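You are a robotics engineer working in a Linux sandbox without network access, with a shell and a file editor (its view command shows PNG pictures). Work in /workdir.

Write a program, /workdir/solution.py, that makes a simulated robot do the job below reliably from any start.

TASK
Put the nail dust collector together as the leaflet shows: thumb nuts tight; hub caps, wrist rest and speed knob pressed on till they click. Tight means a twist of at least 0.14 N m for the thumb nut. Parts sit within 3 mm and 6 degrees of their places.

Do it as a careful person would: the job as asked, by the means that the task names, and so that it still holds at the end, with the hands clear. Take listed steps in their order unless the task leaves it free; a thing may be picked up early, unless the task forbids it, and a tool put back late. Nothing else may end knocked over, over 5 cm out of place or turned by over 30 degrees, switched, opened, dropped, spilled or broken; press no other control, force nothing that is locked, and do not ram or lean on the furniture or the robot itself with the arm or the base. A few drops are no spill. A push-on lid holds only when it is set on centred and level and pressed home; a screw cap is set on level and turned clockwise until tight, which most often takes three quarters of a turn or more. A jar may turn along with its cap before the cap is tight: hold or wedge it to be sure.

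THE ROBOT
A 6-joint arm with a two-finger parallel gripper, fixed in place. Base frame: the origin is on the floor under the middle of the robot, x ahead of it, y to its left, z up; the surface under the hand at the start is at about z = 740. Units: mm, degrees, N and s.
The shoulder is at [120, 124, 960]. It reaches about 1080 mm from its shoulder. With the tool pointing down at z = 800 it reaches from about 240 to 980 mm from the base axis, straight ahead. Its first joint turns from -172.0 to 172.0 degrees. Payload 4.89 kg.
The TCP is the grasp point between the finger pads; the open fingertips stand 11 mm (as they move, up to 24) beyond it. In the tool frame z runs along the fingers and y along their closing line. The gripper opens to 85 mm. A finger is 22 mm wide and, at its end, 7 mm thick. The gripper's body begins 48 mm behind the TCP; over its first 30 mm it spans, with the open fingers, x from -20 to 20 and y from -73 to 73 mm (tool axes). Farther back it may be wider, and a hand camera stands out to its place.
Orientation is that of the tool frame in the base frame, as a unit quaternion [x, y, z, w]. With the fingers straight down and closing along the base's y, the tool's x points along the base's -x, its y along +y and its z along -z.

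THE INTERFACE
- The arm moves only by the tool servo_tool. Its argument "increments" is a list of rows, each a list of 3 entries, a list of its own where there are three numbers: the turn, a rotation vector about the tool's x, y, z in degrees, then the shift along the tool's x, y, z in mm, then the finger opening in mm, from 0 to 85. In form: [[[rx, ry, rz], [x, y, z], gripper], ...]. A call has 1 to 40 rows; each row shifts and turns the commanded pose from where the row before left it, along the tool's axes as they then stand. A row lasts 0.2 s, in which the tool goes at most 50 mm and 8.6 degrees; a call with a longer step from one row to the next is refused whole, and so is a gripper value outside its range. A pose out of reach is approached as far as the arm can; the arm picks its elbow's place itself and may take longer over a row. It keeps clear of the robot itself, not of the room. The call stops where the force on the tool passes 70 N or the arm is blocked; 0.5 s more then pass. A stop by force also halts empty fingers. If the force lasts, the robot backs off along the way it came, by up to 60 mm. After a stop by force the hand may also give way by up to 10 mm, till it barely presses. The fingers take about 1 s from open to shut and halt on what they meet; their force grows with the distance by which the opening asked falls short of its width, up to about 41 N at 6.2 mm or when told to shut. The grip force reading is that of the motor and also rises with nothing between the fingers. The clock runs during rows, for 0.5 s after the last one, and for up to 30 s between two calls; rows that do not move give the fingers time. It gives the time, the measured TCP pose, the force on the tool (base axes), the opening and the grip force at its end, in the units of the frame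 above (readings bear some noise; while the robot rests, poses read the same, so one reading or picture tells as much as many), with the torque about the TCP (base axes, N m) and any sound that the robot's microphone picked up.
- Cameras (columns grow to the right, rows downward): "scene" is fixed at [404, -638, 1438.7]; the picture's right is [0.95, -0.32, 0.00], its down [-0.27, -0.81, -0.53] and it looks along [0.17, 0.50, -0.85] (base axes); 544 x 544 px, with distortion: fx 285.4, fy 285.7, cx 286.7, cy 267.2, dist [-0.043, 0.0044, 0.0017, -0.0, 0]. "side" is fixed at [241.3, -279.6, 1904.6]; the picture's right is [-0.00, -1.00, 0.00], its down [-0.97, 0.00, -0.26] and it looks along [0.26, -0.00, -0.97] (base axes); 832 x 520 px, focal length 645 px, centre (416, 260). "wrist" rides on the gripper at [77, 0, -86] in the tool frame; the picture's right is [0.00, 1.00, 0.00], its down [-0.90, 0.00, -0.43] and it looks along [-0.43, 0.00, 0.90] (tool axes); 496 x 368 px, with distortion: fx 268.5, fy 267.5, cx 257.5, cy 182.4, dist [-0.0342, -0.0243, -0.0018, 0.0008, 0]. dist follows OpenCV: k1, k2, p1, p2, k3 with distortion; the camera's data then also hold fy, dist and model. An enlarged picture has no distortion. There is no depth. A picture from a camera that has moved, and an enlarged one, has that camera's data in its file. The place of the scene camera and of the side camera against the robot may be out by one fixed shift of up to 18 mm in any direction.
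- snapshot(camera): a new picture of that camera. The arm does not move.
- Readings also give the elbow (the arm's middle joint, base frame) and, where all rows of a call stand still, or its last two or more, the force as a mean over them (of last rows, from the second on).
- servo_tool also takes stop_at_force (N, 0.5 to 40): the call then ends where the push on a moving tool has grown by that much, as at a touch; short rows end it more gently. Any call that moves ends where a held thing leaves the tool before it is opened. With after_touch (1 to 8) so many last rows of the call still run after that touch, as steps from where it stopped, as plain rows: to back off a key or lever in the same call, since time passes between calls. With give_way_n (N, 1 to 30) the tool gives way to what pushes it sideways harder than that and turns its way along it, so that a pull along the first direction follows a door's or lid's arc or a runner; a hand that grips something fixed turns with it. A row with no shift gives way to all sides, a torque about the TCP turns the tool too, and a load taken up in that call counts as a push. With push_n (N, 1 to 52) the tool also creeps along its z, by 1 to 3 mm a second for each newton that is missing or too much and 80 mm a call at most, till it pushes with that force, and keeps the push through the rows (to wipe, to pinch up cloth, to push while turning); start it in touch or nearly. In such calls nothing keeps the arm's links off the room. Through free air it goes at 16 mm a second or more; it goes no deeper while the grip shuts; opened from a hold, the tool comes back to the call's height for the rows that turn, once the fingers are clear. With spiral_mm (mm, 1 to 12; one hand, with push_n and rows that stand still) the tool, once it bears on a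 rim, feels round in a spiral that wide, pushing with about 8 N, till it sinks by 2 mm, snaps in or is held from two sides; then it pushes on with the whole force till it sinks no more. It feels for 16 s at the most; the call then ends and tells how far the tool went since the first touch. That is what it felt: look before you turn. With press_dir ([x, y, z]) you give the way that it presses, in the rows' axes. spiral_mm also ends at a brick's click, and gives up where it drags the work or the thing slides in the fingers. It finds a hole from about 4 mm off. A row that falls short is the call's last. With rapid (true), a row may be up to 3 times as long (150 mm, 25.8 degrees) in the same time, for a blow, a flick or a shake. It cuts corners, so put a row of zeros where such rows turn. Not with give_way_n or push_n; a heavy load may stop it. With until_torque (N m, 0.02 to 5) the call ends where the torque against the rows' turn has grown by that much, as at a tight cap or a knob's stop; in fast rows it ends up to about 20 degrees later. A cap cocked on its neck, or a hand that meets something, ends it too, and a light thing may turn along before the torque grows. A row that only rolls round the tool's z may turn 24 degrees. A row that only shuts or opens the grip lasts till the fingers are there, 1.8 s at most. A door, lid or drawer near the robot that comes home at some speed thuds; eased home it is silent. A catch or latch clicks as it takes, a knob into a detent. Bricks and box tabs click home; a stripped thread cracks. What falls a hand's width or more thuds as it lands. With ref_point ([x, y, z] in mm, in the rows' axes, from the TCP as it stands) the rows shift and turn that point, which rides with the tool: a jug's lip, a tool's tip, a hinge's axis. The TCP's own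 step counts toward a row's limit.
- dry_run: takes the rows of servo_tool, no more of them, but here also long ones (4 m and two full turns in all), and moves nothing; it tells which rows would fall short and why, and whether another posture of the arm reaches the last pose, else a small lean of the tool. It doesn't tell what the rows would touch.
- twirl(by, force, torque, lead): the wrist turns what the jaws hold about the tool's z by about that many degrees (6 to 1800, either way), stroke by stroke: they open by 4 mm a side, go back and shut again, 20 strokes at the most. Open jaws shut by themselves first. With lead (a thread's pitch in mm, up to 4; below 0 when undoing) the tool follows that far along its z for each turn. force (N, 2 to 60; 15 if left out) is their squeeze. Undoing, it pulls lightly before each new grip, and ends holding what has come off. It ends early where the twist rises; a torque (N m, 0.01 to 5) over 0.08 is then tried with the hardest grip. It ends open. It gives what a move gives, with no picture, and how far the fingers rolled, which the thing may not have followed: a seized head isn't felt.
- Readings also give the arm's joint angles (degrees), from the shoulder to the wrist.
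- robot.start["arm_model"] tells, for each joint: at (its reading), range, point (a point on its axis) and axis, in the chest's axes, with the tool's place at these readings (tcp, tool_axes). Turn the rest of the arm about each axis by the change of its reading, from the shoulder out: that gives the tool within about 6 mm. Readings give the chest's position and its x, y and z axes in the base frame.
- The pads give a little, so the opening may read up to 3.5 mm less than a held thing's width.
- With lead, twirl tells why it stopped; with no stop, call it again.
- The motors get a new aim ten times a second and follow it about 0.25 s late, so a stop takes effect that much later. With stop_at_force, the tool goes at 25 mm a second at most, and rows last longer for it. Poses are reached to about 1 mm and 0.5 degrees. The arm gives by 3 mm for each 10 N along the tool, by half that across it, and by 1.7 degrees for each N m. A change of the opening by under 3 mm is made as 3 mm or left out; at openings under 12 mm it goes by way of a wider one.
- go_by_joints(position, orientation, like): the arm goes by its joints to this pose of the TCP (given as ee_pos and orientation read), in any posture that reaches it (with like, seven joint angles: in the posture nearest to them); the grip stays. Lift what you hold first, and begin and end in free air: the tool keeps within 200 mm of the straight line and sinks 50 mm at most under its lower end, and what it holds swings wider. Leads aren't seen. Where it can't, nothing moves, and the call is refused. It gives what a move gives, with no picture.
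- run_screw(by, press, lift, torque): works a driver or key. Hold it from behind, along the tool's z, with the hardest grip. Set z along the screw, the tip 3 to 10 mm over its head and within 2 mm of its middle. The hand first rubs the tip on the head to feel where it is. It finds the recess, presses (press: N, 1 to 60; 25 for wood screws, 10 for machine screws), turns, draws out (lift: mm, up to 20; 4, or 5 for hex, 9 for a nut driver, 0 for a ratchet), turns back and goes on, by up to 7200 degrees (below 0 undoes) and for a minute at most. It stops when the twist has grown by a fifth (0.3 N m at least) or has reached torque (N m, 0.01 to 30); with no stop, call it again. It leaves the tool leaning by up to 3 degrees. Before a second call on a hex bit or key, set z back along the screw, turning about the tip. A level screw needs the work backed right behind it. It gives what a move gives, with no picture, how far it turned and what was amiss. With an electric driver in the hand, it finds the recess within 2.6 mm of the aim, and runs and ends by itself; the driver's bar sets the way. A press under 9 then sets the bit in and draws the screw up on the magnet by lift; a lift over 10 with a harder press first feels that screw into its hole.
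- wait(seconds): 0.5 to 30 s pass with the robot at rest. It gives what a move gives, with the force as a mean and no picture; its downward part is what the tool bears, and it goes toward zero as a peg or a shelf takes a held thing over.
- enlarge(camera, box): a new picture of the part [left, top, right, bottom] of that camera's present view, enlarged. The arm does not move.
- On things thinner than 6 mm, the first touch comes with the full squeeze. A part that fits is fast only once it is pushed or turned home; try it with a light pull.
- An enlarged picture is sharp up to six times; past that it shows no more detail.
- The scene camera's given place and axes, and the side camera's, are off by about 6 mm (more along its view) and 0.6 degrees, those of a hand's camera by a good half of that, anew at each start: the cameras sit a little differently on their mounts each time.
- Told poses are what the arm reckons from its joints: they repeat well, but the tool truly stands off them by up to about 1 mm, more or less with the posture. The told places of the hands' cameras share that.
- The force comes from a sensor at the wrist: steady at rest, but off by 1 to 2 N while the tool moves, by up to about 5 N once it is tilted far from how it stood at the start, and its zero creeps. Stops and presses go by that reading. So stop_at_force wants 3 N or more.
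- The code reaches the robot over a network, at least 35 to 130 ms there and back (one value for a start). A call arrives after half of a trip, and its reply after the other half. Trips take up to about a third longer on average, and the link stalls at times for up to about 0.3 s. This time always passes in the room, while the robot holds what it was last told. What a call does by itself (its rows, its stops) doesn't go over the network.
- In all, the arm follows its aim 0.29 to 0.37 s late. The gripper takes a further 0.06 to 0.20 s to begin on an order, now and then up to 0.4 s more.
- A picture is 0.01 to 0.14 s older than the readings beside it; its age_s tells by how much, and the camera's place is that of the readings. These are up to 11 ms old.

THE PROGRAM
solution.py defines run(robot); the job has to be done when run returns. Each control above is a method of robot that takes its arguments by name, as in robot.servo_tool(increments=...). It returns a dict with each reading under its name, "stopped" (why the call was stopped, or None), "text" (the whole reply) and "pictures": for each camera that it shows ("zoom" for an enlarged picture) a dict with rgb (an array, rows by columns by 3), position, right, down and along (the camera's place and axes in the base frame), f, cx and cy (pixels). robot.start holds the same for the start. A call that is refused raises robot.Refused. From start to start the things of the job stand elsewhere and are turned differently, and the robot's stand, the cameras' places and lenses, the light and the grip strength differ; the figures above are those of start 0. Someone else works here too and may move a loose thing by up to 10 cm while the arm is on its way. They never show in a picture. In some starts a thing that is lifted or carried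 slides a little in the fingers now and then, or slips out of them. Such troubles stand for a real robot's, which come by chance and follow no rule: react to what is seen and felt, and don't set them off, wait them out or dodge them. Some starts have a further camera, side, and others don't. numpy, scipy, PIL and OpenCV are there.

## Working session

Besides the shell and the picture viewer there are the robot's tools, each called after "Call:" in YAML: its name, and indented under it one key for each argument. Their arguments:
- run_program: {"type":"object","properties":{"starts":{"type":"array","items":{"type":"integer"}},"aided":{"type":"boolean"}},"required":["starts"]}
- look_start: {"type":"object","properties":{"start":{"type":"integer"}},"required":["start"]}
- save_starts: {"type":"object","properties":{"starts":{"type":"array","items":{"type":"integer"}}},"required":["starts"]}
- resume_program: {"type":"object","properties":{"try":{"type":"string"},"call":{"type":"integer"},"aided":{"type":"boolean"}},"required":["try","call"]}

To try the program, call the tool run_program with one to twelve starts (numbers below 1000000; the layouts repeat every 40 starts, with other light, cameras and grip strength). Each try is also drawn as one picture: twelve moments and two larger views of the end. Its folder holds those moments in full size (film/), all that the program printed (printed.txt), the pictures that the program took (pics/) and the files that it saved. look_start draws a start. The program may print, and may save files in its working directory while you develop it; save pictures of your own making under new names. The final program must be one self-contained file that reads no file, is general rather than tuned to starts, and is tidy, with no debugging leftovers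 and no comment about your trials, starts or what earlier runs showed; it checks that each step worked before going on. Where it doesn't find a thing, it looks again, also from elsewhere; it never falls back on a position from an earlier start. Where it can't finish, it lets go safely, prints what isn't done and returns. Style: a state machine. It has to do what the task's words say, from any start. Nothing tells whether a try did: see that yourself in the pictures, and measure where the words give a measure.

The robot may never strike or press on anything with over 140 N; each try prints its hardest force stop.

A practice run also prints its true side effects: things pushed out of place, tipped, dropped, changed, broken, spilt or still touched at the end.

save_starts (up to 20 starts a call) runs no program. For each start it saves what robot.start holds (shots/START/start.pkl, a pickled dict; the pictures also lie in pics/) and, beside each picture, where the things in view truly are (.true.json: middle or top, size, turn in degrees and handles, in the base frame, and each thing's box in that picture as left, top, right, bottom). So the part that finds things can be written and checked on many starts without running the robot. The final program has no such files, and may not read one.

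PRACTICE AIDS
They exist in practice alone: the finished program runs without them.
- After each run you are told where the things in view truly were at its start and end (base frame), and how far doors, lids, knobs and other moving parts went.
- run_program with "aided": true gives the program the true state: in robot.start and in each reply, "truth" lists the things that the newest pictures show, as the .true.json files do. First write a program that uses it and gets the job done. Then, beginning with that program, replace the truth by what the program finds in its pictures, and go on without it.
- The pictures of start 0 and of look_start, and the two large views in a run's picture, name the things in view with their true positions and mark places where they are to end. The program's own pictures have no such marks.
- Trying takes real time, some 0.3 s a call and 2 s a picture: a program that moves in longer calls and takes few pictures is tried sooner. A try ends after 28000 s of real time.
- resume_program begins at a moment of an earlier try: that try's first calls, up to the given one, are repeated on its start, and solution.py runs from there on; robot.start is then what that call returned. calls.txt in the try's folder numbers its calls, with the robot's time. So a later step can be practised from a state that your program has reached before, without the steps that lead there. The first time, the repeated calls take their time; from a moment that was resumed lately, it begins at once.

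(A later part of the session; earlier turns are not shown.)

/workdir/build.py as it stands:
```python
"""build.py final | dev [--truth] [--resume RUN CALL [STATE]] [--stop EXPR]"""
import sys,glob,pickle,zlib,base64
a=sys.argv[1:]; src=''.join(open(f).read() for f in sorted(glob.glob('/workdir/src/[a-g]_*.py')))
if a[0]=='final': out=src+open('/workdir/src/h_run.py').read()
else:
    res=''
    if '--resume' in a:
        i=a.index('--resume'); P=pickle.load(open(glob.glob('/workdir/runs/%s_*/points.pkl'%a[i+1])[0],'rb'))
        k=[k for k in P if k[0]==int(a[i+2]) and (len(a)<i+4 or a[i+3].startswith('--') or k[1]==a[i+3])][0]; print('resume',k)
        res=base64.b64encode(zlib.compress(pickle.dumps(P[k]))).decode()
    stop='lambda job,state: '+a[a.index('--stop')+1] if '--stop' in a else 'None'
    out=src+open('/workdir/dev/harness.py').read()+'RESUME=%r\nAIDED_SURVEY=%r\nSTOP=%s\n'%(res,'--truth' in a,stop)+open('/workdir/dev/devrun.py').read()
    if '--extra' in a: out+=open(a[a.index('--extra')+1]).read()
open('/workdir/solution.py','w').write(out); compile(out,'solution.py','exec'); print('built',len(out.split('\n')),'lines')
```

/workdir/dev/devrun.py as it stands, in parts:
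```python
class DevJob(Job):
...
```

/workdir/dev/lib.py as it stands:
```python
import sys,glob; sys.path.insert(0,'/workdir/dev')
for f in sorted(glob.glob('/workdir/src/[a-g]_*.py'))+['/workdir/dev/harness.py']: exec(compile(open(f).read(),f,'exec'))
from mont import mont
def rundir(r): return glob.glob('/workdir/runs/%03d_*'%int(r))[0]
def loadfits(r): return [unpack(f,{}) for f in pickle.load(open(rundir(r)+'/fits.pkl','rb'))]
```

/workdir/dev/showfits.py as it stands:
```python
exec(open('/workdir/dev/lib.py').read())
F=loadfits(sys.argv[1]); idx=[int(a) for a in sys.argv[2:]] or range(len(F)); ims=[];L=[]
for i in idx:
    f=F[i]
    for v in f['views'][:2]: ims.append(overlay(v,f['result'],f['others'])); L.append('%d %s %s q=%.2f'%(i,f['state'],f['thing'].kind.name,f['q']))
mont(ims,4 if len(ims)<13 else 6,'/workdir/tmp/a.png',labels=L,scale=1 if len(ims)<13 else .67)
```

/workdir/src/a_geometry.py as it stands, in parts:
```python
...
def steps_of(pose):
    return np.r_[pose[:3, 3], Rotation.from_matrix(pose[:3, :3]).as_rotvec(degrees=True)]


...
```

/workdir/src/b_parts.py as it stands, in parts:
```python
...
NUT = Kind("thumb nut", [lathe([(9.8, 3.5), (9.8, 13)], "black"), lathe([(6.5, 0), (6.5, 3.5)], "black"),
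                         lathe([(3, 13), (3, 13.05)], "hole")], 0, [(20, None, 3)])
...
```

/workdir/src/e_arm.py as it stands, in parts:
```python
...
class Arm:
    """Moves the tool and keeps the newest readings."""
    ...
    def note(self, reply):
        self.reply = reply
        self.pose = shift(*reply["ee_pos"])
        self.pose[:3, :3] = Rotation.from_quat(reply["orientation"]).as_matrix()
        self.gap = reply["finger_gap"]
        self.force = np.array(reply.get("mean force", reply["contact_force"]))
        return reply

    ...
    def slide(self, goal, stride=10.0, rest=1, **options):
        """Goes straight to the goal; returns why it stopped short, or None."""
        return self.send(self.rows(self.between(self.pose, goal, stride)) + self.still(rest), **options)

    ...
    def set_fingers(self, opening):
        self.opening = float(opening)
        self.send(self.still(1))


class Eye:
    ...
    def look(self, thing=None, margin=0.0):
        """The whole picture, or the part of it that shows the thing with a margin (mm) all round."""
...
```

Call:
resume_program:
  try: "008_start7"
  call: 45
  aided: true

```text
start 7: the program ran to its end; ended at 522 s after 183 calls; force stops 0; side effects: none; picture: runs/009_start7/film.png
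truly, at the start (base frame, mm): dust collector base middle [598.0, -243.0, 794.0], turned -90.0 degrees; fan motor middle [687.0, -44.0, 766.0], turned -45.0 degrees; fan rotor middle [578.0, -464.0, 749.0], turned -87.0 degrees; fan motor middle [435.0, -242.0, 766.0], turned 123.0 degrees; fan rotor middle [438.0, -593.0, 749.0], turned 7.0 degrees; fan duct middle [814.0, 102.0, 781.0], turned -111.0 degrees; pleated filter middle [558.0, 14.0, 751.0], turned -73.0 degrees; grille middle [698.0, -579.0, 748.0], turned -87.0 degrees; hub cap middle [437.0, -450.0, 746.0], turned 134.0 degrees; hub cap middle [786.0, -476.0, 746.0], turned -47.0 degrees; thumb nut middle [803.0, -57.0, 746.0], turned 31.0 degrees; thumb nut middle [784.0, -259.0, 746.0], turned -50.0 degrees; thumb nut middle [775.0, -379.0, 746.0], turned -5.0 degrees; thumb nut middle [462.0, -311.0, 746.0], turned -94.0 degrees; wrist rest middle [419.0, -80.0, 767.0], turned 106.0 degrees; speed knob middle [543.0, -547.0, 748.0], turned -11.0 degrees
truly, at the end (base frame, mm): dust collector base middle [597.0, -243.0, 794.0], turned -90.0 degrees; fan motor middle [625.0, -197.0, 778.0], turned -90.0 degrees; fan rotor middle [625.0, -289.0, 787.0], turned -74.0 degrees; fan motor middle [624.0, -289.0, 778.0], turned 180.0 degrees; fan rotor middle [625.0, -197.0, 787.0], turned 45.0 degrees; fan duct middle [624.0, -243.0, 793.0], turned -90.0 degrees; pleated filter middle [624.0, -243.0, 823.0], turned -90.0 degrees; grille middle [623.0, -243.0, 843.0], turned -91.0 degrees; hub cap middle [624.0, -289.0, 803.0], turned 161.0 degrees; hub cap middle [625.0, -197.0, 803.0], turned -31.0 degrees; thumb nut middle [676.0, -102.0, 746.0], turned 20.0 degrees; thumb nut middle [784.0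, -259.0, 746.0], turned -50.0 degrees; thumb nut middle [775.0, -379.0, 746.0], turned -5.0 degrees; thumb nut middle [656.0, -353.0, 847.0], turned -91.0 degrees; wrist rest middle [419.0, -80.0, 767.0], turned 106.0 degrees; speed knob middle [543.0, -547.0, 748.0], turned -11.0 degrees
 t=397 real=256 
#193 choose thumb nut t=397 real=256 
#193 locate thumb nut t=397 real=256 
   fit23 thumb nut (461.6 -310.7 740.0 yaw -94.0 tilt 0.0) q=0.84 moved [-0.2 -0.5 -0.   0.  -0.   0. ] err [-0.4  0.3  0.5] yaw 0.0 truetilt 0 0.03s
#195 pick thumb nut t=400 real=259 
   #202 servo_tool {'stop_at_force': 6} z=767.0 F=[0.9, 0.1, 1.2] T=[0.0, 0.14, 0.04] gap=38.2 stop= {}
#204 carry thumb nut t=415 real=267 
#205 align thumb nut t=420 real=273 
   fit24 thumb nut (655.3 -351.0 878.1 yaw -75.6 tilt 0.5) q=0.90 moved [-1.   1.  -0.6 -0.2  0.   0. ] err [ 0.3  0.9 -0.4] yaw 0.0 truetilt 0 0.04s
   fit25 base (596.5 -243.4 739.9 yaw -90.7 tilt 0.0) q=0.93 moved [ 0.8 -0.6  0.  -0.  -0.  -0.2] err [-0.5 -0.4 -0.1] yaw -0.7 truetilt 0 0.15s
#207 insert thumb nut t=420 real=274 
   #209 servo_tool {'stop_at_force': 5} z=878.9 F=[1.2, 1.0, 0.8] T=[-0.16, 0.17, 0.03] gap=19.5 stop= {}
   #216 servo_tool {'stop_at_force': 5} z=874.3 F=[1.0, 1.3, 1.0] T=[-0.13, 0.01, 0.04] gap=19.5 stop=row 7: TOUCH {}
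#216 screw thumb nut t=433 real=287 height 8.6
   #217 twirl {'by': 1800, 'force': 30, 'torque': 0.2, 'lead': 2} z=871.2 F=[0.8, 1.3, 0.8] T=[-0.18, 0.11, 0.03] gap=30.4 stop= {'fingers rolled': 1100.0, 'strokes': 7}
#217 release thumb nut t=500 real=370 height 5.5
#219 check thumb nut t=504 real=373 
#219 choose thumb nut t=504 real=373 
#219 locate thumb nut t=504 real=373 
   fit26 thumb nut (802.3 -56.4 740.0 yaw 31.0 tilt 0.0) q=0.84 moved [-0.3  0.9 -0.  -0.   0.  -0. ] err [-0.7  0.6  0.5] yaw 0.0 truetilt 0 0.03s
#221 pick thumb nut t=507 real=376 
   #225 servo_tool {'stop_at_force': 6} z=767.3 F=[1.4, 0.4, 0.9] T=[-0.06, 0.2, 0.04] gap=38.2 stop= {}
#227 carry thumb nut t=518 real=384 
   #228 servo_tool {} z=905.3 F=[0.9, 0.4, 0.6] T=[-0.06, 0.17, 0.01] gap=10.5 stop=row 16: the held thing left the tool {'heard': 'thud'}
Traceback (most recent call last):
  File "solution.py", line 1034, in run
    state=job.step(state) if hasattr(job,'step') else state()
                                                      ~~~~~^^
  File "solution.py", line 887, in carry
    self.pilot.travel(shift(z=self.seat.hover) @ target @ inv(load.pose))
    ~~~~~~~~~~~~~~~~~^^^^^^^^^^^^^^^^^^^^^^^^^^^^^^^^^^^^^^^^^^^^^^^^^^^^
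  File "solution.py", line 724, in travel
    raise Trouble(f"the arm was stopped on its way ({stopped})")
<run_path>.Trouble: the arm was stopped on its way (stopped in row 16: the held thing left the tool; the commanded pose is now the measured one)
```

```bash
cd /workdir && grep -v -e "^#.* \(choose\|check\|locate\|align\|insert\|carry\) " runs/009_start7/printed.txt | cut -c1-220 | head -90; python3 dev/showfits.py 9
```

```text
#45 pick fan motor t=89 real=0 
   #48 servo_tool {'stop_at_force': 6} z=774.1 F=[0.7, 0.2, 0.6] T=[-0.04, 0.09, 0.04] gap=50.3 stop= {}
   fit0 fan motor (624.3 -196.0 796.3 yaw -90.1 tilt 0.1) q=0.76 moved [-0.6 -1.  -0.2  0.1 -0.   0.2] err [-1.7 -0.  -0.7] yaw -0.1 truetilt 0 0.06s
   fit1 base (597.6 -242.3 739.9 yaw -90.3 tilt 0.0) q=0.74 moved [ 0.   0.  -0.   0.  -0.   0.1] err [-0.4  0.7 -0.1] yaw -0.3 truetilt 0 0.13s
   #55 servo_tool {'stop_at_force': 5} z=798.5 F=[0.4, 1.0, -0.3] T=[-0.15, 0.06, 0.03] gap=32.0 stop= {}
   #62 servo_tool {'stop_at_force': 5} z=793.3 F=[0.2, 0.5, 0.6] T=[-0.07, 0.2, 0.06] gap=32.0 stop=row 7: TOUCH {}
   #63 servo_tool {'push_n': 10, 'spiral_mm': 4} z=786.4 F=[0.2, 0.8, 2.3] T=[-0.13, 0.04, 0.02] gap=32.0 stop=row 10: it sank and bears again, or is held from two sides {'the tool went since the first touch': [-0.4, 0.1
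#63 release fan motor t=122 real=28 height -0.1
   fit2 fan rotor (578.1 -463.4 740.0 yaw -88.7 tilt 0.0) q=0.62 moved [-0.6  0.2 -0.   0.  -0.  -1.7] err [0.1 0.6 0. ] yaw -1.7 truetilt 0 0.10s
#67 pick fan rotor t=130 real=35 
   #72 servo_tool {'stop_at_force': 6} z=775.6 F=[1.0, 0.7, 0.5] T=[-0.11, 0.16, 0.03] gap=47.6 stop= {}
   fit3 fan rotor (623.7 -288.4 852.9 yaw -69.6 tilt 0.1) q=0.58 moved [-0.3 -0.1 -0.2  0.1 -0.1  5.8] err [-0.3 -0.4 -1.1] yaw -1.6 truetilt 0 0.09s
   fit4 base (597.2 -242.3 739.9 yaw -90.3 tilt 0.0) q=0.90 moved [-0.  -0.4 -0.   0.   0.  -0. ] err [-0.8  0.7 -0.1] yaw -0.3 truetilt 0 0.13s
   #79 servo_tool {'stop_at_force': 5} z=843.7 F=[0.4, 0.6, 0.6] T=[-0.08, 0.05, 0.03] gap=28.1 stop= {}
   #80 servo_tool {'stop_at_force': 5} z=813.8 F=[1.5, -0.1, 1.3] T=[0.0, 0.19, 0.03] gap=28.1 stop=row 23: TOUCH {}
#80 release fan rotor t=159 real=60 height -0.5
   fit5 fan rotor (438.0 -592.2 740.0 yaw 6.3 tilt 0.0) q=0.63 moved [ 0.1  0.8 -0.  -0.  -0.  -0.7] err [-0.   0.8  0. ] yaw -0.7 truetilt 0 0.10s
#84 pick fan rotor t=167 real=65 
   #89 servo_tool {'stop_at_force': 6} z=775.7 F=[1.4, 0.8, 0.8] T=[-0.13, 0.2, 0.04] gap=48.0 stop= {}
   fit6 fan rotor (623.9 -196.0 854.4 yaw 44.7 tilt 0.5) q=0.65 moved [ 0.4  0.1 -0.7 -0.3 -0.3  0.1] err [-0.2 -0.  -0.5] yaw -0.3 truetilt 1 0.11s
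   fit7 base (597.7 -242.3 739.9 yaw -90.2 tilt 0.0) q=0.90 moved [ 0.   0.5 -0.  -0.  -0.   0.1] err [-0.3  0.7 -0.1] yaw -0.2 truetilt 0 0.14s
   #96 servo_tool {'stop_at_force': 5} z=845.0 F=[1.2, 0.5, 0.0] T=[-0.07, 0.17, 0.03] gap=29.6 stop= {}
   #97 servo_tool {'stop_at_force': 5} z=814.2 F=[0.6, 1.0, 1.6] T=[-0.16, 0.09, 0.03] gap=29.6 stop=row 23: TOUCH {}
#97 release fan rotor t=197 real=87 height -0.5
   fit8 hub cap (437.0 -448.9 740.0 yaw 134.0 tilt 0.0) q=0.98 moved [ 0.8 -0.7 -0.  -0.  -0.  -0. ] err [-0.   1.1  0.5] yaw 0.0 truetilt 0 0.03s
#101 pick hub cap t=204 real=93 
   #105 servo_tool {'stop_at_force': 6} z=766.4 F=[1.0, 0.6, 0.7] T=[-0.08, 0.16, 0.04] gap=35.5 stop= {}
   fit9 hub cap (624.2 -287.4 835.0 yaw 164.7 tilt 0.2) q=0.78 moved [ 0.  -0.2 -0.8 -0.1  0.  -0. ] err [-0.8  0.6 -0.5] yaw 0.0 truetilt 0 0.05s
   fit10 base (598.1 -242.5 739.9 yaw -90.2 tilt 0.0) q=0.85 moved [ 0.2  0.4 -0.  -0.  -0.   0. ] err [ 0.1  0.5 -0.1] yaw -0.2 truetilt 0 0.18s
   #112 servo_tool {'stop_at_force': 5} z=835.2 F=[1.1, 1.4, 0.7] T=[-0.22, 0.17, 0.03] gap=17.6 stop= {}
   #119 servo_tool {'stop_at_force': 5} z=829.3 F=[0.5, 0.4, 1.0] T=[-0.05, 0.11, 0.03] gap=17.6 stop=row 8: TOUCH {}
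#119 press hub cap t=234 real=119 height 6.1
   #120 servo_tool {'push_n': 30, 'spiral_mm': 3} z=820.0 F=[-0.2, 0.5, 3.5] T=[-0.11, 0.05, 0.05] gap=17.6 stop=row 10: it sank and bears again, or is held from two sides {'the tool went since the first touch': [-0.3, 0
#120 release hub cap t=238 real=126 height -3.2
   fit11 hub cap (785.4 -476.0 740.0 yaw -47.0 tilt 0.0) q=0.97 moved [-0.4 -0.4 -0.  -0.   0.   0. ] err [-0.6 -0.   0.5] yaw 0.0 truetilt 0 0.05s
#124 pick hub cap t=245 real=131 
   #128 servo_tool {'stop_at_force': 6} z=766.7 F=[1.2, -0.1, 0.0] T=[0.02, 0.19, 0.02] gap=36.3 stop= {}
   fit12 hub cap (623.8 -196.3 835.0 yaw -30.1 tilt 0.2) q=0.93 moved [-0.4  0.2 -0.8  0.1 -0.   0. ] err [-1.2 -0.3 -0.5] yaw 0.0 truetilt 0 0.05s
   fit13 base (597.7 -242.2 739.9 yaw -90.3 tilt 0.0) q=0.85 moved [-0.3 -0.4 -0.  -0.   0.  -0.1] err [-0.3  0.8 -0.1] yaw -0.3 truetilt 0 0.17s
   #135 servo_tool {'stop_at_force': 5} z=835.1 F=[0.6, 1.4, 1.9] T=[-0.19, 0.09, 0.05] gap=17.9 stop= {}
   #136 servo_tool {'stop_at_force': 5} z=829.5 F=[0.7, 0.5, 1.5] T=[-0.07, 0.12, 0.03] gap=17.9 stop=row 7: TOUCH {}
#136 press hub cap t=266 real=149 height 5.9
   #137 servo_tool {'push_n': 30, 'spiral_mm': 3} z=820.0 F=[0.6, 0.5, 3.1] T=[-0.19, 0.03, 0.03] gap=17.9 stop=row 10: it sank and bears again, or is held from two sides {'the tool went since the first touch': [-0.8, 0.
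#137 release hub cap t=270 real=155 height -3.6
   fit14 fan duct (814.1 102.4 740.0 yaw -111.5 tilt 0.0) q=0.77 moved [-0.4 -0.1 -0.  -0.  -0.  -0.5] err [0.1 0.4 0.5] yaw -0.5 truetilt 0 0.12s
#141 pick fan duct t=280 real=162 
   #144 servo_tool {'stop_at_force': 6} z=810.8 F=[2.1, 1.0, 0.6] T=[-0.16, 0.29, 0.03] gap=21.8 stop= {}
   fit15 fan duct (625.2 -240.3 865.9 yaw -90.6 tilt 0.5) q=0.78 moved [-1.5  0.2 -0.4 -0.1  0.  -0.3] err [ 0.3  1.4 -0.6] yaw -0.6 truetilt 0 0.08s
   fit16 base (597.4 -242.1 739.9 yaw -90.3 tilt 0.0) q=0.97 moved [-0.1 -0.3 -0.   0.   0.   0. ] err [-0.6  0.9 -0.1] yaw -0.3 truetilt 0 0.12s
   #151 servo_tool {'stop_at_force': 5} z=836.6 F=[1.3, 0.5, -0.5] T=[-0.1, 0.19, 0.05] gap=3.9 stop= {}
   #152 servo_tool {'stop_at_force': 5} z=826.0 F=[1.3, 1.0, -0.9] T=[-0.16, 0.13, 0.0] gap=3.9 stop=row 11: TOUCH {}
   #153 servo_tool {'push_n': 10, 'spiral_mm': 4} z=822.9 F=[1.2, 1.1, 1.4] T=[-0.27, 0.14, 0.08] gap=3.9 stop=row 10: it sank and bears again, or is held from two sides {'the tool went since the first touch': [-1.0, -1.
#153 release fan duct t=318 real=197 height -0.4
   fit17 filter (558.4 15.4 740.0 yaw -73.5 tilt 0.0) q=0.68 moved [-1.3  0.8 -0.  -0.  -0.  -0.5] err [ 0.4  1.4 -0.3] yaw -0.5 truetilt 0 0.10s
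#157 pick filter t=326 real=202 
   #164 servo_tool {'stop_at_force': 6} z=776.4 F=[0.6, 0.3, 0.9] T=[-0.06, 0.11, 0.04] gap=24.2 stop= {}
   fit18 filter (624.5 -241.7 881.9 yaw -90.3 tilt 0.2) q=0.70 moved [-1.   0.3 -0.6 -0.1 -0.2 -0. ] err [ 0.5  0.3 -0.4] yaw -0.3 truetilt 0 0.07s
   fit19 base (597.3 -242.6 739.9 yaw -90.4 tilt 0.0) q=0.87 moved [ 0.4 -0.1 -0.   0.  -0.  -0.1] err [ 0.3  0.4 -0.1] yaw -0.4 truetilt 0 0.12s
   #171 servo_tool {'stop_at_force': 5} z=875.2 F=[0.9, 1.4, 0.2] T=[-0.21, 0.15, 0.03] gap=5.9 stop= {}
   #172 servo_tool {'stop_at_force': 5} z=848.4 F=[0.6, 1.7, 3.2] T=[-0.28, 0.13, 0.03] gap=5.9 stop= {}
#172 release filter t=356 real=226 height -1.1
   fit20 grille (697.7 -577.3 740.0 yaw -87.3 tilt 0.0) q=0.76 moved [-1.7 -0.2 -0.  -0.  -0.  -0.3] err [-0.3  1.7 -0. ] yaw -0.3 truetilt 0 0.05s
#176 pick grille t=364 real=232 
   #183 servo_tool {'stop_at_force': 6} z=769.5 F=[0.5, 0.3, 1.1] T=[-0.05, 0.08, 0.04] gap=28.1 stop= {}
   fit21 grille (625.7 -241.3 893.9 yaw -90.4 tilt 0.3) q=0.96 moved [-0.9  0.2 -1.  -0.   0.   0.1] err [-0.2  0.7 -1.1] yaw -0.4 truetilt 0 0.04s
   fit22 base (597.1 -242.6 739.9 yaw -90.5 tilt 0.0) q=0.94 moved [ 0.  -0.3 -0.   0.  -0.  -0.1] err [ 0.1  0.4 -0.1] yaw -0.5 truetilt 0 0.11s
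   #190 servo_tool {'stop_at_force': 5} z=882.5 F=[0.6, 0.2, -0.8] T=[-0.05, 0.07, 0.02] gap=12.1 stop= {}
   #191 servo_tool {'stop_at_force': 5} z=864.2 F=[0.5, 0.1, 1.7] T=[-0.02, 0.05, 0.03] gap=12.1 stop=row 15: TOUCH {}
#191 release grille t=393 real=254 height -1.4
   fit23 thumb nut (461.6 -310.7 740.0 yaw -94.0 tilt 0.0) q=0.84 moved [-0.2 -0.5 -0.   0.  -0.   0. ] err [-0.4  0.3  0.5] yaw 0.0 truetilt 0 0.03s
#195 pick thumb nut t=400 real=259 
   #202 servo_tool {'stop_at_force': 6} z=767.0 F=[0.9, 0.1, 1.2] T=[0.0, 0.14, 0.04] gap=38.2 stop= {}
   fit24 thumb nut (655.3 -351.0 878.1 yaw -75.6 tilt 0.5) q=0.90 moved [-1.   1.  -0.6 -0.2  0.   0. ] err [ 0.3  0.9 -0.4] yaw 0.0 truetilt 0 0.04s
   fit25 base (596.5 -243.4 739.9 yaw -90.7 tilt 0.0) q=0.93 moved [ 0.8 -0.6  0.  -0.  -0.  -0.2] err [-0.5 -0.4 -0.1] yaw -0.7 truetilt 0 0.15s
   #209 servo_tool {'stop_at_force': 5} z=878.9 F=[1.2, 1.0, 0.8] T=[-0.16, 0.17, 0.03] gap=19.5 stop= {}
   #216 servo_tool {'stop_at_force': 5} z=874.3 F=[1.0, 1.3, 1.0] T=[-0.13, 0.01, 0.04] gap=19.5 stop=row 7: TOUCH {}
#216 screw thumb nut t=433 real=287 height 8.6
   #217 twirl {'by': 1800, 'force': 30, 'torque': 0.2, 'lead': 2} z=871.2 F=[0.8, 1.3, 0.8] T=[-0.18, 0.11, 0.03] gap=30.4 stop= {'fingers rolled': 1100.0, 'strokes': 7}
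#217 release thumb nut t=500 real=370 height 5.5
   fit26 thumb nut (802.3 -56.4 740.0 yaw 31.0 tilt 0.0) q=0.84 moved [-0.3  0.9 -0.  -0.   0.  -0. ] err [-0.7  0.6  0.5] yaw 0.0 truetilt 0 0.03s
#221 pick thumb nut t=507 real=376 
   #225 servo_tool {'stop_at_force': 6} z=767.3 F=[1.4, 0.4, 0.9] T=[-0.06, 0.2, 0.04] gap=38.2 stop= {}
   #228 servo_tool {} z=905.3 F=[0.9, 0.4, 0.6] T=[-0.06, 0.17, 0.01] gap=10.5 stop=row 16: the held thing left the tool {'heard': 'thud'}
Traceback (most recent call last):
  File "solution.py", line 1034, in run
    state=job.step(state) if hasattr(job,'step') else state()
                                                      ~~~~~^^
  File "solution.py", line 887, in carry
    self.pilot.travel(shift(z=self.seat.hover) @ target @ inv(load.pose))
    ~~~~~~~~~~~~~~~~~^^^^^^^^^^^^^^^^^^^^^^^^^^^^^^^^^^^^^^^^^^^^^^^^^^^^
```

View /workdir/tmp/a.png

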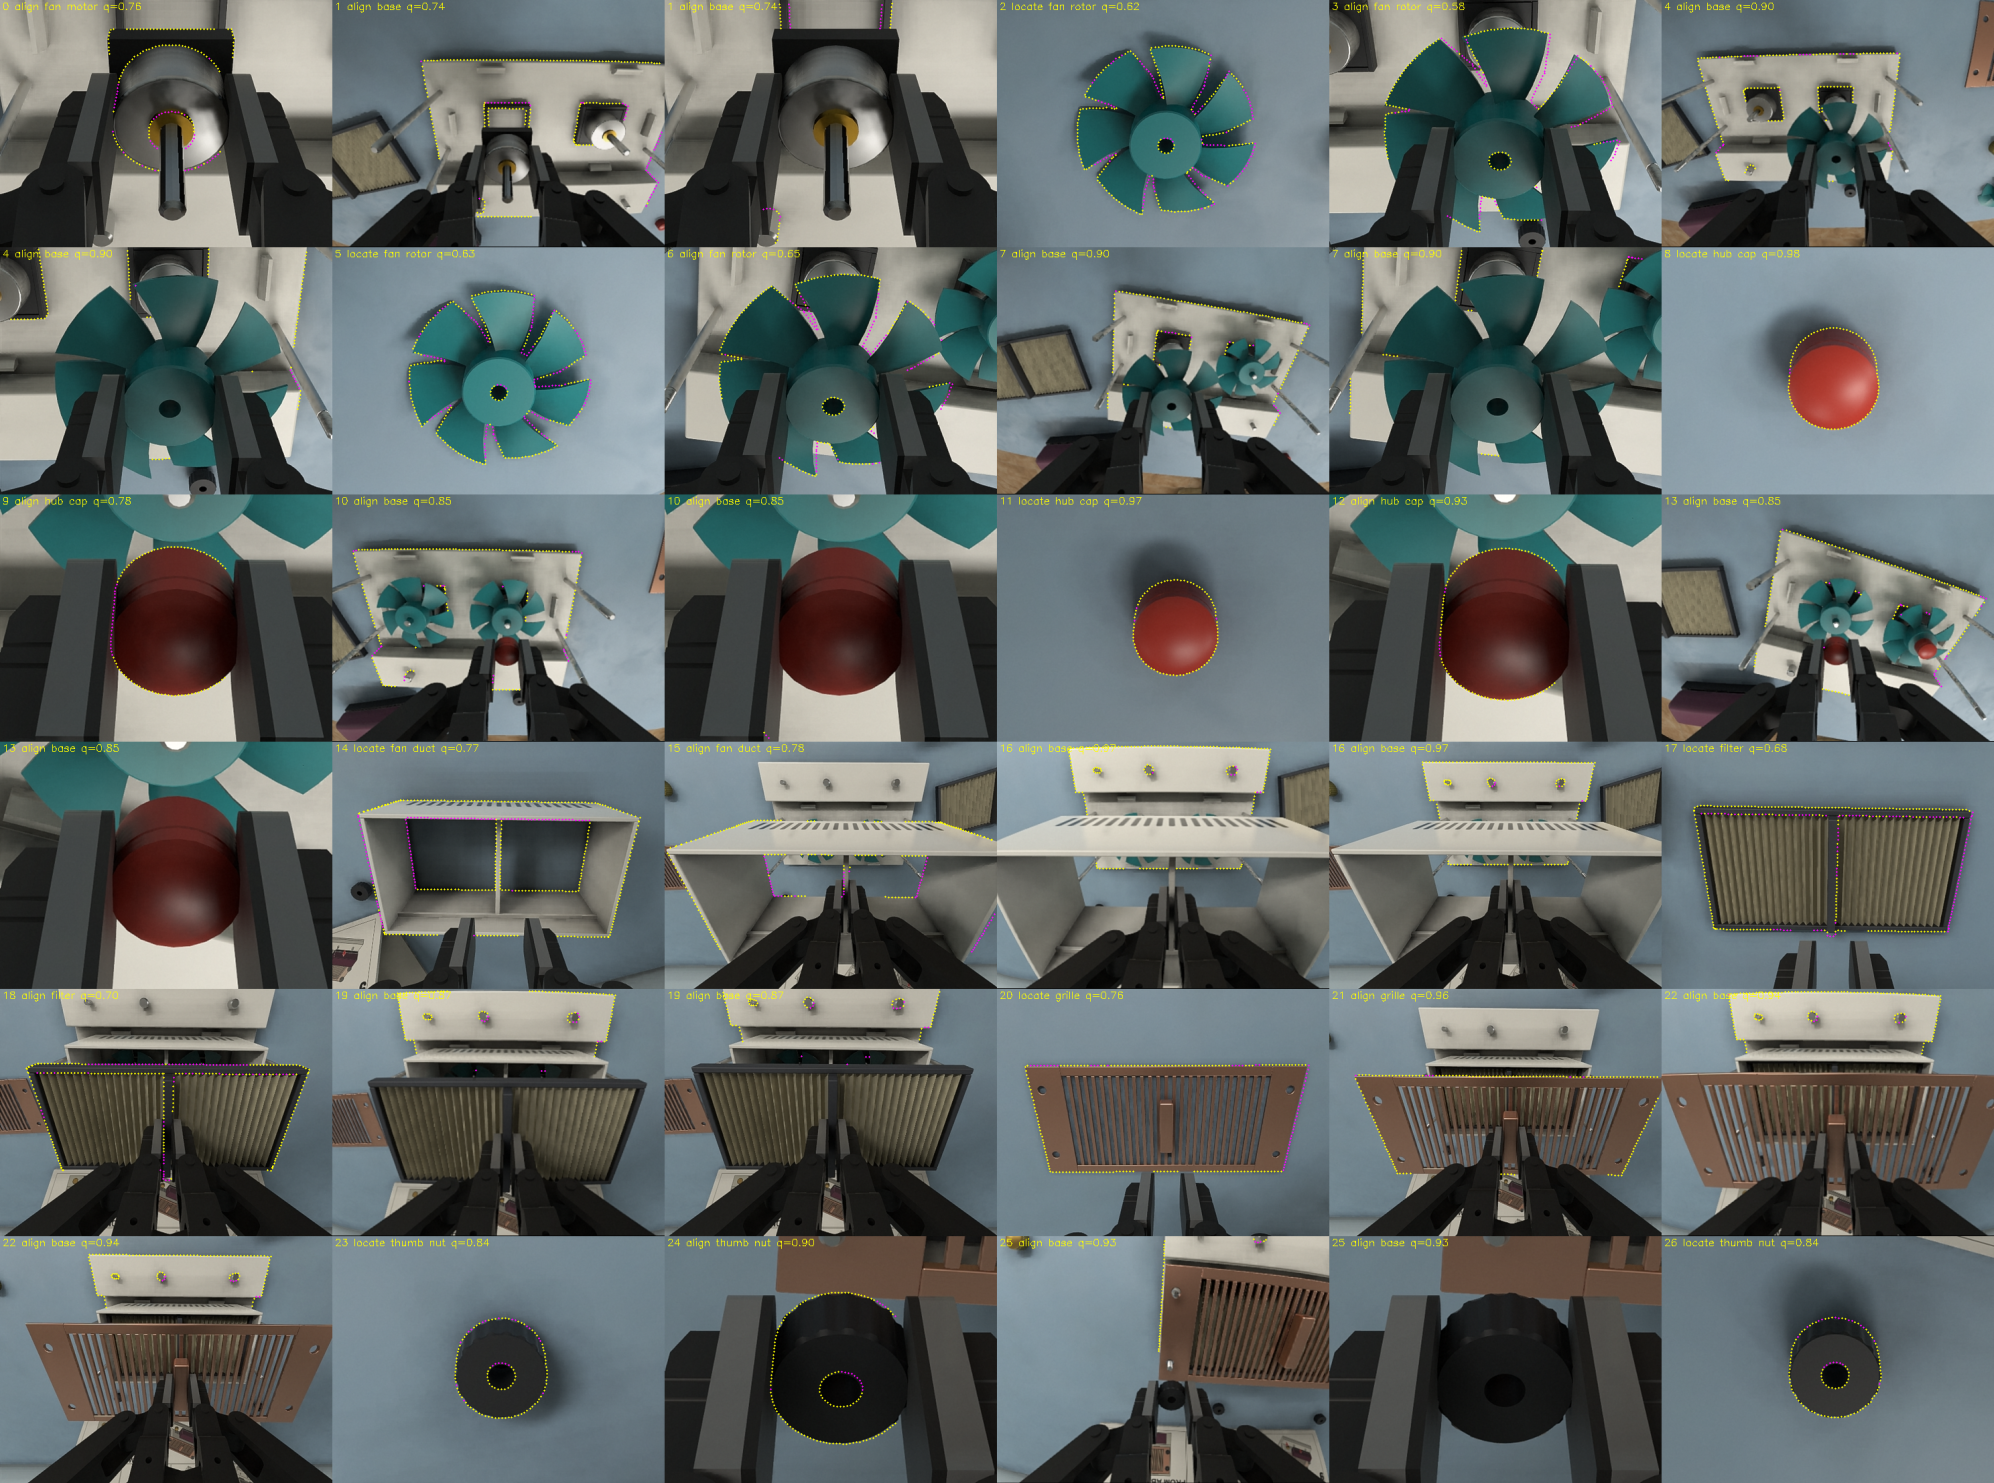

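```bash
cd /workdir && head -3 runs/009_start7/calls.txt; tail -15 runs/009_start7/calls.txt; grep "heard" runs/009_start7/printed.txt | cut -c1-40,180-400; cat > tmp/x1.py <<'E'

def _screw(self):
    arm=self.arm; SPY[0].verbose=True
    def see():
        v=self.eye.look(self.held,8); print([t for t in SPY[0].truth if 'nut' in t['name']])
    arm.set_fingers(30); see()
    for by,lead in ((360,1),(360,1),(360,1),(720,1),(1080,1),(360,1)):
        arm.note(arm.robot.twirl(by=by, force=20, torque=0.2, lead=lead)); print('t',arm.reply['time'],arm.reply['joint angles']); see()
    return None
DevJob.screw=_screw
E
python3 build.py dev --truth --resume 009 216 --extra tmp/x1.py
```

```text
1 1.2 s servo_tool
2 6.6 s servo_tool
3 6.7 s snapshot
214 429.5 s servo_tool
215 430.7 s servo_tool
216 432.7 s servo_tool
217 500.1 s twirl
218 501.8 s servo_tool
219 503.5 s servo_tool
220 507.1 s servo_tool
221 507.2 s enlarge
222 508.5 s servo_tool
223 510.3 s servo_tool
224 511.5 s servo_tool
225 514.3 s servo_tool
226 515.9 s servo_tool
227 517.6 s servo_tool
228 521.6 s servo_tool
   #120 servo_tool {'push_n': 30, 'spiraool went since the first touch': [-0.3, 0.3, -9.1], 'heard': 'snap'}
   #137 servo_tool {'push_n': 30, 'spiraol went since the first touch': [-0.8, 0.2, -9.4], 'heard': 'snap'}
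   #228 servo_tool {} z=905.3 F=[0.9, 0.
resume (216, 'screw')
built 1047 lines
```

Call:
resume_program:
  try: "009_start7"
  call: 216
  aided: true

```text
start 7: the program ran to its end; ended at 443 s after 14 calls; force stops 0; side effects: none; picture: runs/010_start7/film.png
truly, at the start (base frame, mm): dust collector base middle [598.0, -243.0, 794.0], turned -90.0 degrees; fan motor middle [687.0, -44.0, 766.0], turned -45.0 degrees; fan rotor middle [578.0, -464.0, 749.0], turned -87.0 degrees; fan motor middle [435.0, -242.0, 766.0], turned 123.0 degrees; fan rotor middle [438.0, -593.0, 749.0], turned 7.0 degrees; fan duct middle [814.0, 102.0, 781.0], turned -111.0 degrees; pleated filter middle [558.0, 14.0, 751.0], turned -73.0 degrees; grille middle [698.0, -579.0, 748.0], turned -87.0 degrees; hub cap middle [437.0, -450.0, 746.0], turned 134.0 degrees; hub cap middle [786.0, -476.0, 746.0], turned -47.0 degrees; thumb nut middle [803.0, -57.0, 746.0], turned 31.0 degrees; thumb nut middle [784.0, -259.0, 746.0], turned -50.0 degrees; thumb nut middle [775.0, -379.0, 746.0], turned -5.0 degrees; thumb nut middle [462.0, -311.0, 746.0], turned -94.0 degrees; wrist rest middle [419.0, -80.0, 767.0], turned 106.0 degrees; speed knob middle [543.0, -547.0, 748.0], turned -11.0 degrees
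truly, at the end (base frame, mm): dust collector base middle [597.0, -243.0, 794.0], turned -90.0 degrees; fan rotor middle [625.0, -289.0, 787.0], turned -74.0 degrees; fan motor middle [624.0, -289.0, 778.0], turned 180.0 degrees; fan rotor middle [625.0, -197.0, 787.0], turned 45.0 degrees; fan duct middle [624.0, -243.0, 793.0], turned -90.0 degrees; pleated filter middle [624.0, -243.0, 823.0], turned -90.0 degrees; grille middle [698.0, -577.0, 748.0], turned -86.0 degrees; hub cap middle [624.0, -289.0, 803.0], turned 161.0 degrees; hub cap middle [625.0, -197.0, 803.0], turned -31.0 degrees; thumb nut middle [803.0, -57.0, 746.0], turned 31.0 degrees; thumb nut middle [784.0, -259.0, 746.0], turned -50.0 degrees; thumb nut middle [775.0, -379.0, 746.0], turned -5.0 degrees; thumb nut middle [462.0, -311.0, 746.0], turned -94.0 degrees; wrist rest middle [419.0, -80.0, 767.0], turned 106.0 degrees; speed knob middle [543.0, -547.0, 748.0], turned -11.0 degrees
 1} z=856.5 F=[0.5, 1.4, 0.8] T=[-0.2, 0.07, 0.03] gap=0.0 stop=the jaws are shut, and hold nothing {'fingers rolled': 0.0, 'strokes': 0}
      TEXT fingers rolled: 0.0 | strokes: 0
t 437.8 [-56.6, 71.6, 0.0, 17.8, 89.6, 90.1, -57.3]
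[{'name': 'thumb nut', 'centre': [803.0, -57.0, 746.0], 'size': [20.0, 20.0, 13.0], 'yaw': 31.0, 'tilt': 0, 'foot_top_z': [740.0, 753.0]}, {'name': 'thumb nut', 'centre': [784.0, -259.0, 746.0], 'size': [20.0, 20.0, 13.0], 'yaw': -50.0, 'tilt': 0, 'foot_top_z': [740.0, 753.0]}, {'name': 'thumb nut', 'centre': [775.0, -379.0, 746.0], 'size': [20.0, 20.0, 13.0], 'yaw': -5.0, 'tilt': 0, 'foot_top_z': [740.0, 753.0]}, {'name': 'thumb nut', 'centre': [462.0, -311.0, 746.0], 'size': [20.0, 20.0, 13.0], 'yaw': -94.0, 'tilt': 0, 'foot_top_z': [740.0, 753.0]}]
   #227 twirl {'by': 1080, 'force': 20, 'torque': 0.2, 'lead': 1} z=856.5 F=[0.4, 1.5, 0.7] T=[-0.21, 0.06, 0.03] gap=0.0 stop=the jaws are shut, and hold nothing {'fingers rolled': 0.0, 'strokes': 0}
      TEXT fingers rolled: 0.0 | strokes: 0
t 440.2 [-56.6, 71.6, 0.0, 17.8, 89.6, 90.1, -57.3]
[{'name': 'thumb nut', 'centre': [803.0, -57.0, 746.0], 'size': [20.0, 20.0, 13.0], 'yaw': 31.0, 'tilt': 0, 'foot_top_z': [740.0, 753.0]}, {'name': 'thumb nut', 'centre': [784.0, -259.0, 746.0], 'size': [20.0, 20.0, 13.0], 'yaw': -50.0, 'tilt': 0, 'foot_top_z': [740.0, 753.0]}, {'name': 'thumb nut', 'centre': [775.0, -379.0, 746.0], 'size': [20.0, 20.0, 13.0], 'yaw': -5.0, 'tilt': 0, 'foot_top_z': [740.0, 753.0]}, {'name': 'thumb nut', 'centre': [462.0, -311.0, 746.0], 'size': [20.0, 20.0, 13.0], 'yaw': -94.0, 'tilt': 0, 'foot_top_z': [740.0, 753.0]}]
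   #229 twirl {'by': 360, 'force': 20, 'torque': 0.2, 'lead': 1} z=856.5 F=[0.4, 1.4, 0.9] T=[-0.2, 0.07, 0.04] gap=0.0 stop=the jaws are shut, and hold nothing {'fingers rolled': 0.0, 'strokes': 0}
      TEXT fingers rolled: 0.0 | strokes: 0
t 442.6 [-56.6, 71.6, 0.0, 17.8, 89.6, 90.1, -57.3]
[{'name': 'thumb nut', 'centre': [803.0, -57.0, 746.0], 'size': [20.0, 20.0, 13.0], 'yaw': 31.0, 'tilt': 0, 'foot_top_z': [740.0, 753.0]}, {'name': 'thumb nut', 'centre': [784.0, -259.0, 746.0], 'size': [20.0, 20.0, 13.0], 'yaw': -50.0, 'tilt': 0, 'foot_top_z': [740.0, 753.0]}, {'name': 'thumb nut', 'centre': [775.0, -379.0, 746.0], 'size': [20.0, 20.0, 13.0], 'yaw': -5.0, 'tilt': 0, 'foot_top_z': [740.0, 753.0]}, {'name': 'thumb nut', 'centre': [462.0, -311.0, 746.0], 'size': [20.0, 20.0, 13.0], 'yaw': -94.0, 'tilt': 0, 'foot_top_z': [740.0, 753.0]}]
```

View /workdir/runs/010_start7/film.png

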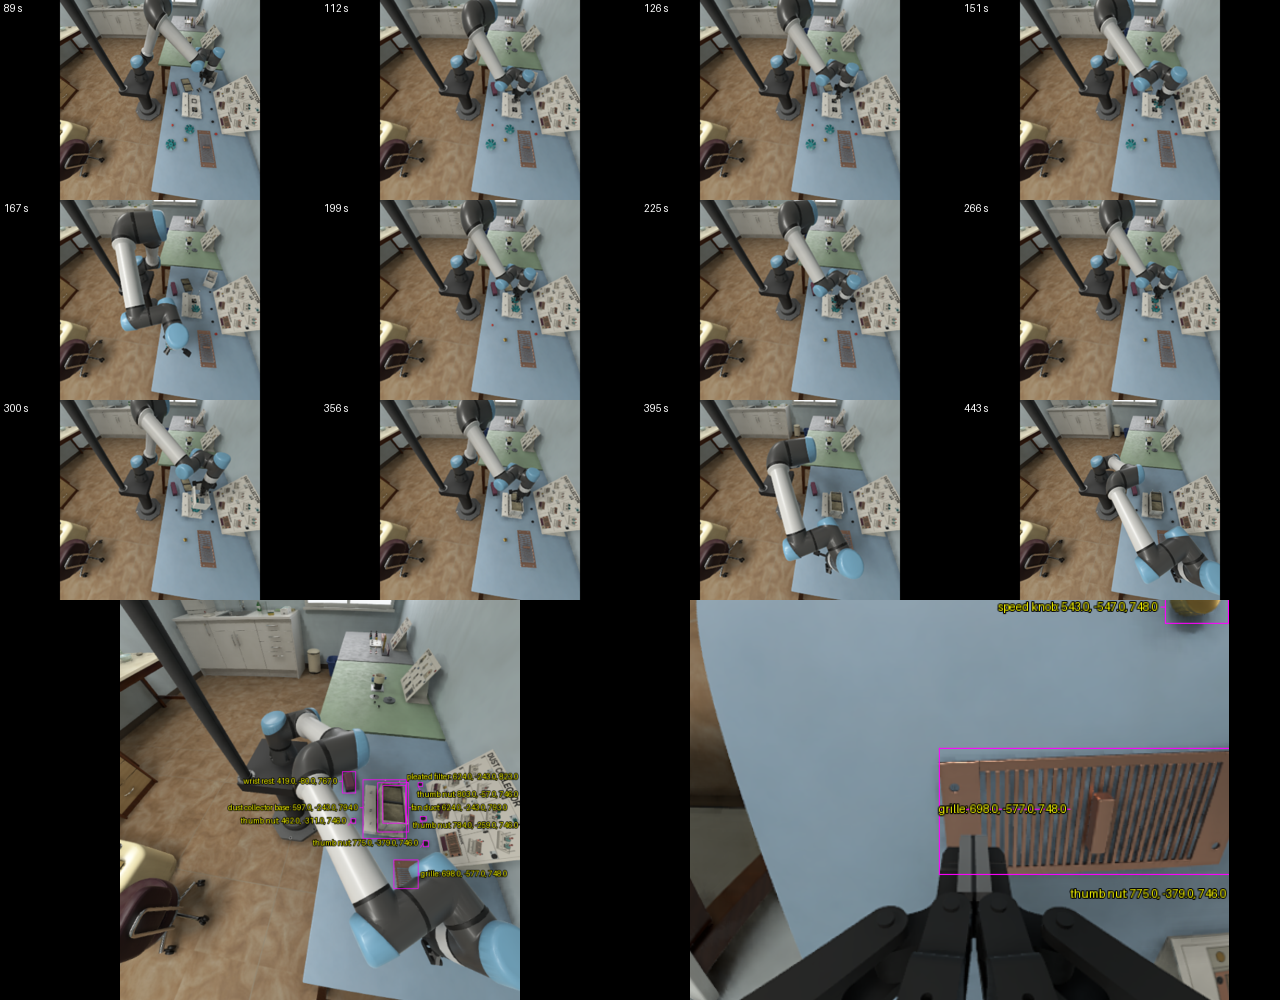

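```bash
cd /workdir && diff <(head -216 runs/009_start7/calls.txt) <(head -216 runs/010_start7/calls.txt) | head -20; paste <(sed -n '170,216p' runs/009_start7/calls.txt) <(sed -n '170,216p' runs/010_start7/calls.txt)
```

```text
186,216c186,216
< 186 384.6 s servo_tool
< 187 384.7 s enlarge
< 188 384.9 s snapshot
< 189 386.2 s servo_tool
< 190 389.0 s servo_tool
< 191 393.4 s servo_tool
< 192 395.2 s servo_tool
< 193 397.0 s servo_tool
< 194 400.4 s servo_tool
< 195 400.5 s enlarge
< 196 402.1 s servo_tool
< 197 403.9 s servo_tool
< 198 405.1 s servo_tool
< 199 406.3 s servo_tool
< 200 407.5 s servo_tool
< 201 408.6 s servo_tool
< 202 411.4 s servo_tool
< 203 413.0 s servo_tool
< 204 414.8 s servo_tool
170 348.1 s servo_tool	170 348.1 s servo_tool
171 350.8 s servo_tool	171 350.8 s servo_tool
172 355.8 s servo_tool	172 355.8 s servo_tool
173 357.2 s servo_tool	173 357.2 s servo_tool
174 359.1 s servo_tool	174 359.1 s servo_tool
175 363.8 s servo_tool	175 363.8 s servo_tool
176 363.9 s enlarge	176 363.9 s enlarge
177 365.4 s servo_tool	177 365.4 s servo_tool
178 367.2 s servo_tool	178 367.2 s servo_tool
179 368.3 s servo_tool	179 368.3 s servo_tool
180 369.6 s servo_tool	180 369.6 s servo_tool
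181 370.8 s servo_tool	181 370.8 s servo_tool
182 371.9 s servo_tool	182 371.9 s servo_tool
183 374.9 s servo_tool	183 374.9 s servo_tool
184 376.5 s servo_tool	184 376.5 s servo_tool
185 378.2 s servo_tool	185 378.2 s servo_tool
186 384.6 s servo_tool	186 380.3 s servo_tool
187 384.7 s enlarge	187 380.4 s enlarge
188 384.9 s snapshot	188 380.5 s snapshot
189 386.2 s servo_tool	189 381.9 s servo_tool
190 389.0 s servo_tool	190 384.6 s servo_tool
191 393.4 s servo_tool	191 388.4 s servo_tool
192 395.2 s servo_tool	192 389.8 s servo_tool
193 397.0 s servo_tool	193 391.6 s servo_tool
194 400.4 s servo_tool	194 395.0 s servo_tool
195 400.5 s enlarge	195 395.1 s enlarge
196 402.1 s servo_tool	196 396.8 s servo_tool
197 403.9 s servo_tool	197 398.5 s servo_tool
198 405.1 s servo_tool	198 399.7 s servo_tool
199 406.3 s servo_tool	199 400.9 s servo_tool
200 407.5 s servo_tool	200 402.1 s servo_tool
201 408.6 s servo_tool	201 403.2 s servo_tool
202 411.4 s servo_tool	202 405.4 s servo_tool
203 413.0 s servo_tool	203 406.8 s servo_tool
204 414.8 s servo_tool	204 408.5 s servo_tool
205 419.9 s servo_tool	205 412.2 s servo_tool
206 420.0 s enlarge	206 412.4 s enlarge
207 420.1 s snapshot	207 412.5 s snapshot
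208 421.5 s servo_tool	208 413.8 s servo_tool
209 423.6 s servo_tool	209 416.0 s servo_tool
210 424.8 s servo_tool	210 417.2 s servo_tool
211 426.0 s servo_tool	211 418.4 s servo_tool
212 427.2 s servo_tool	212 419.5 s servo_tool
213 428.3 s servo_tool	213 420.7 s servo_tool
214 429.5 s servo_tool	214 421.9 s servo_tool
215 430.7 s servo_tool	215 423.1 s servo_tool
216 432.7 s servo_tool	216 426.4 s servo_tool
```

```bash
cd /workdir && cat > tmp/x1.py <<'E'

_steps=leaflet_steps
def leaflet_steps():
    S=_steps(); return [S[6],S[8],S[9],S[13],S[14]]
def _screw(self):
    arm=self.arm; SPY[0].verbose=True
    def see():
        v=self.eye.look(self.held,8); print('     NUT',[(t['centre'],t['yaw'],t['tilt'],t['foot_top_z']) for t in SPY[0].truth if 'nut' in t['name'] and t['centre'][2]>800])
    see()
    for by,lead in ((180,1),(360,1),(720,1),(1080,1),(720,1)):
        arm.note(arm.robot.twirl(by=by, force=20, torque=0.2, lead=lead)); print('t',arm.reply['time'],arm.reply['joint angles'][6]); see()
        if arm.reply['stopped']: break
    SPY[0].verbose=False
    return self.release
DevJob.screw=_screw
def _settle(self, goal, within=0.35):
    for _ in range(4):
        error = steps_of(inv(self.pose) @ goal); print('      settle',error.round(2))
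        if norm(error[:2]) < within and abs(error[2]) < 1 and norm(error[3:]) < 0.35:
            return
        self.slide(goal)
Arm.settle=_settle
E
python3 build.py dev --truth --extra tmp/x1.py
```

```text
built 1059 lines
```

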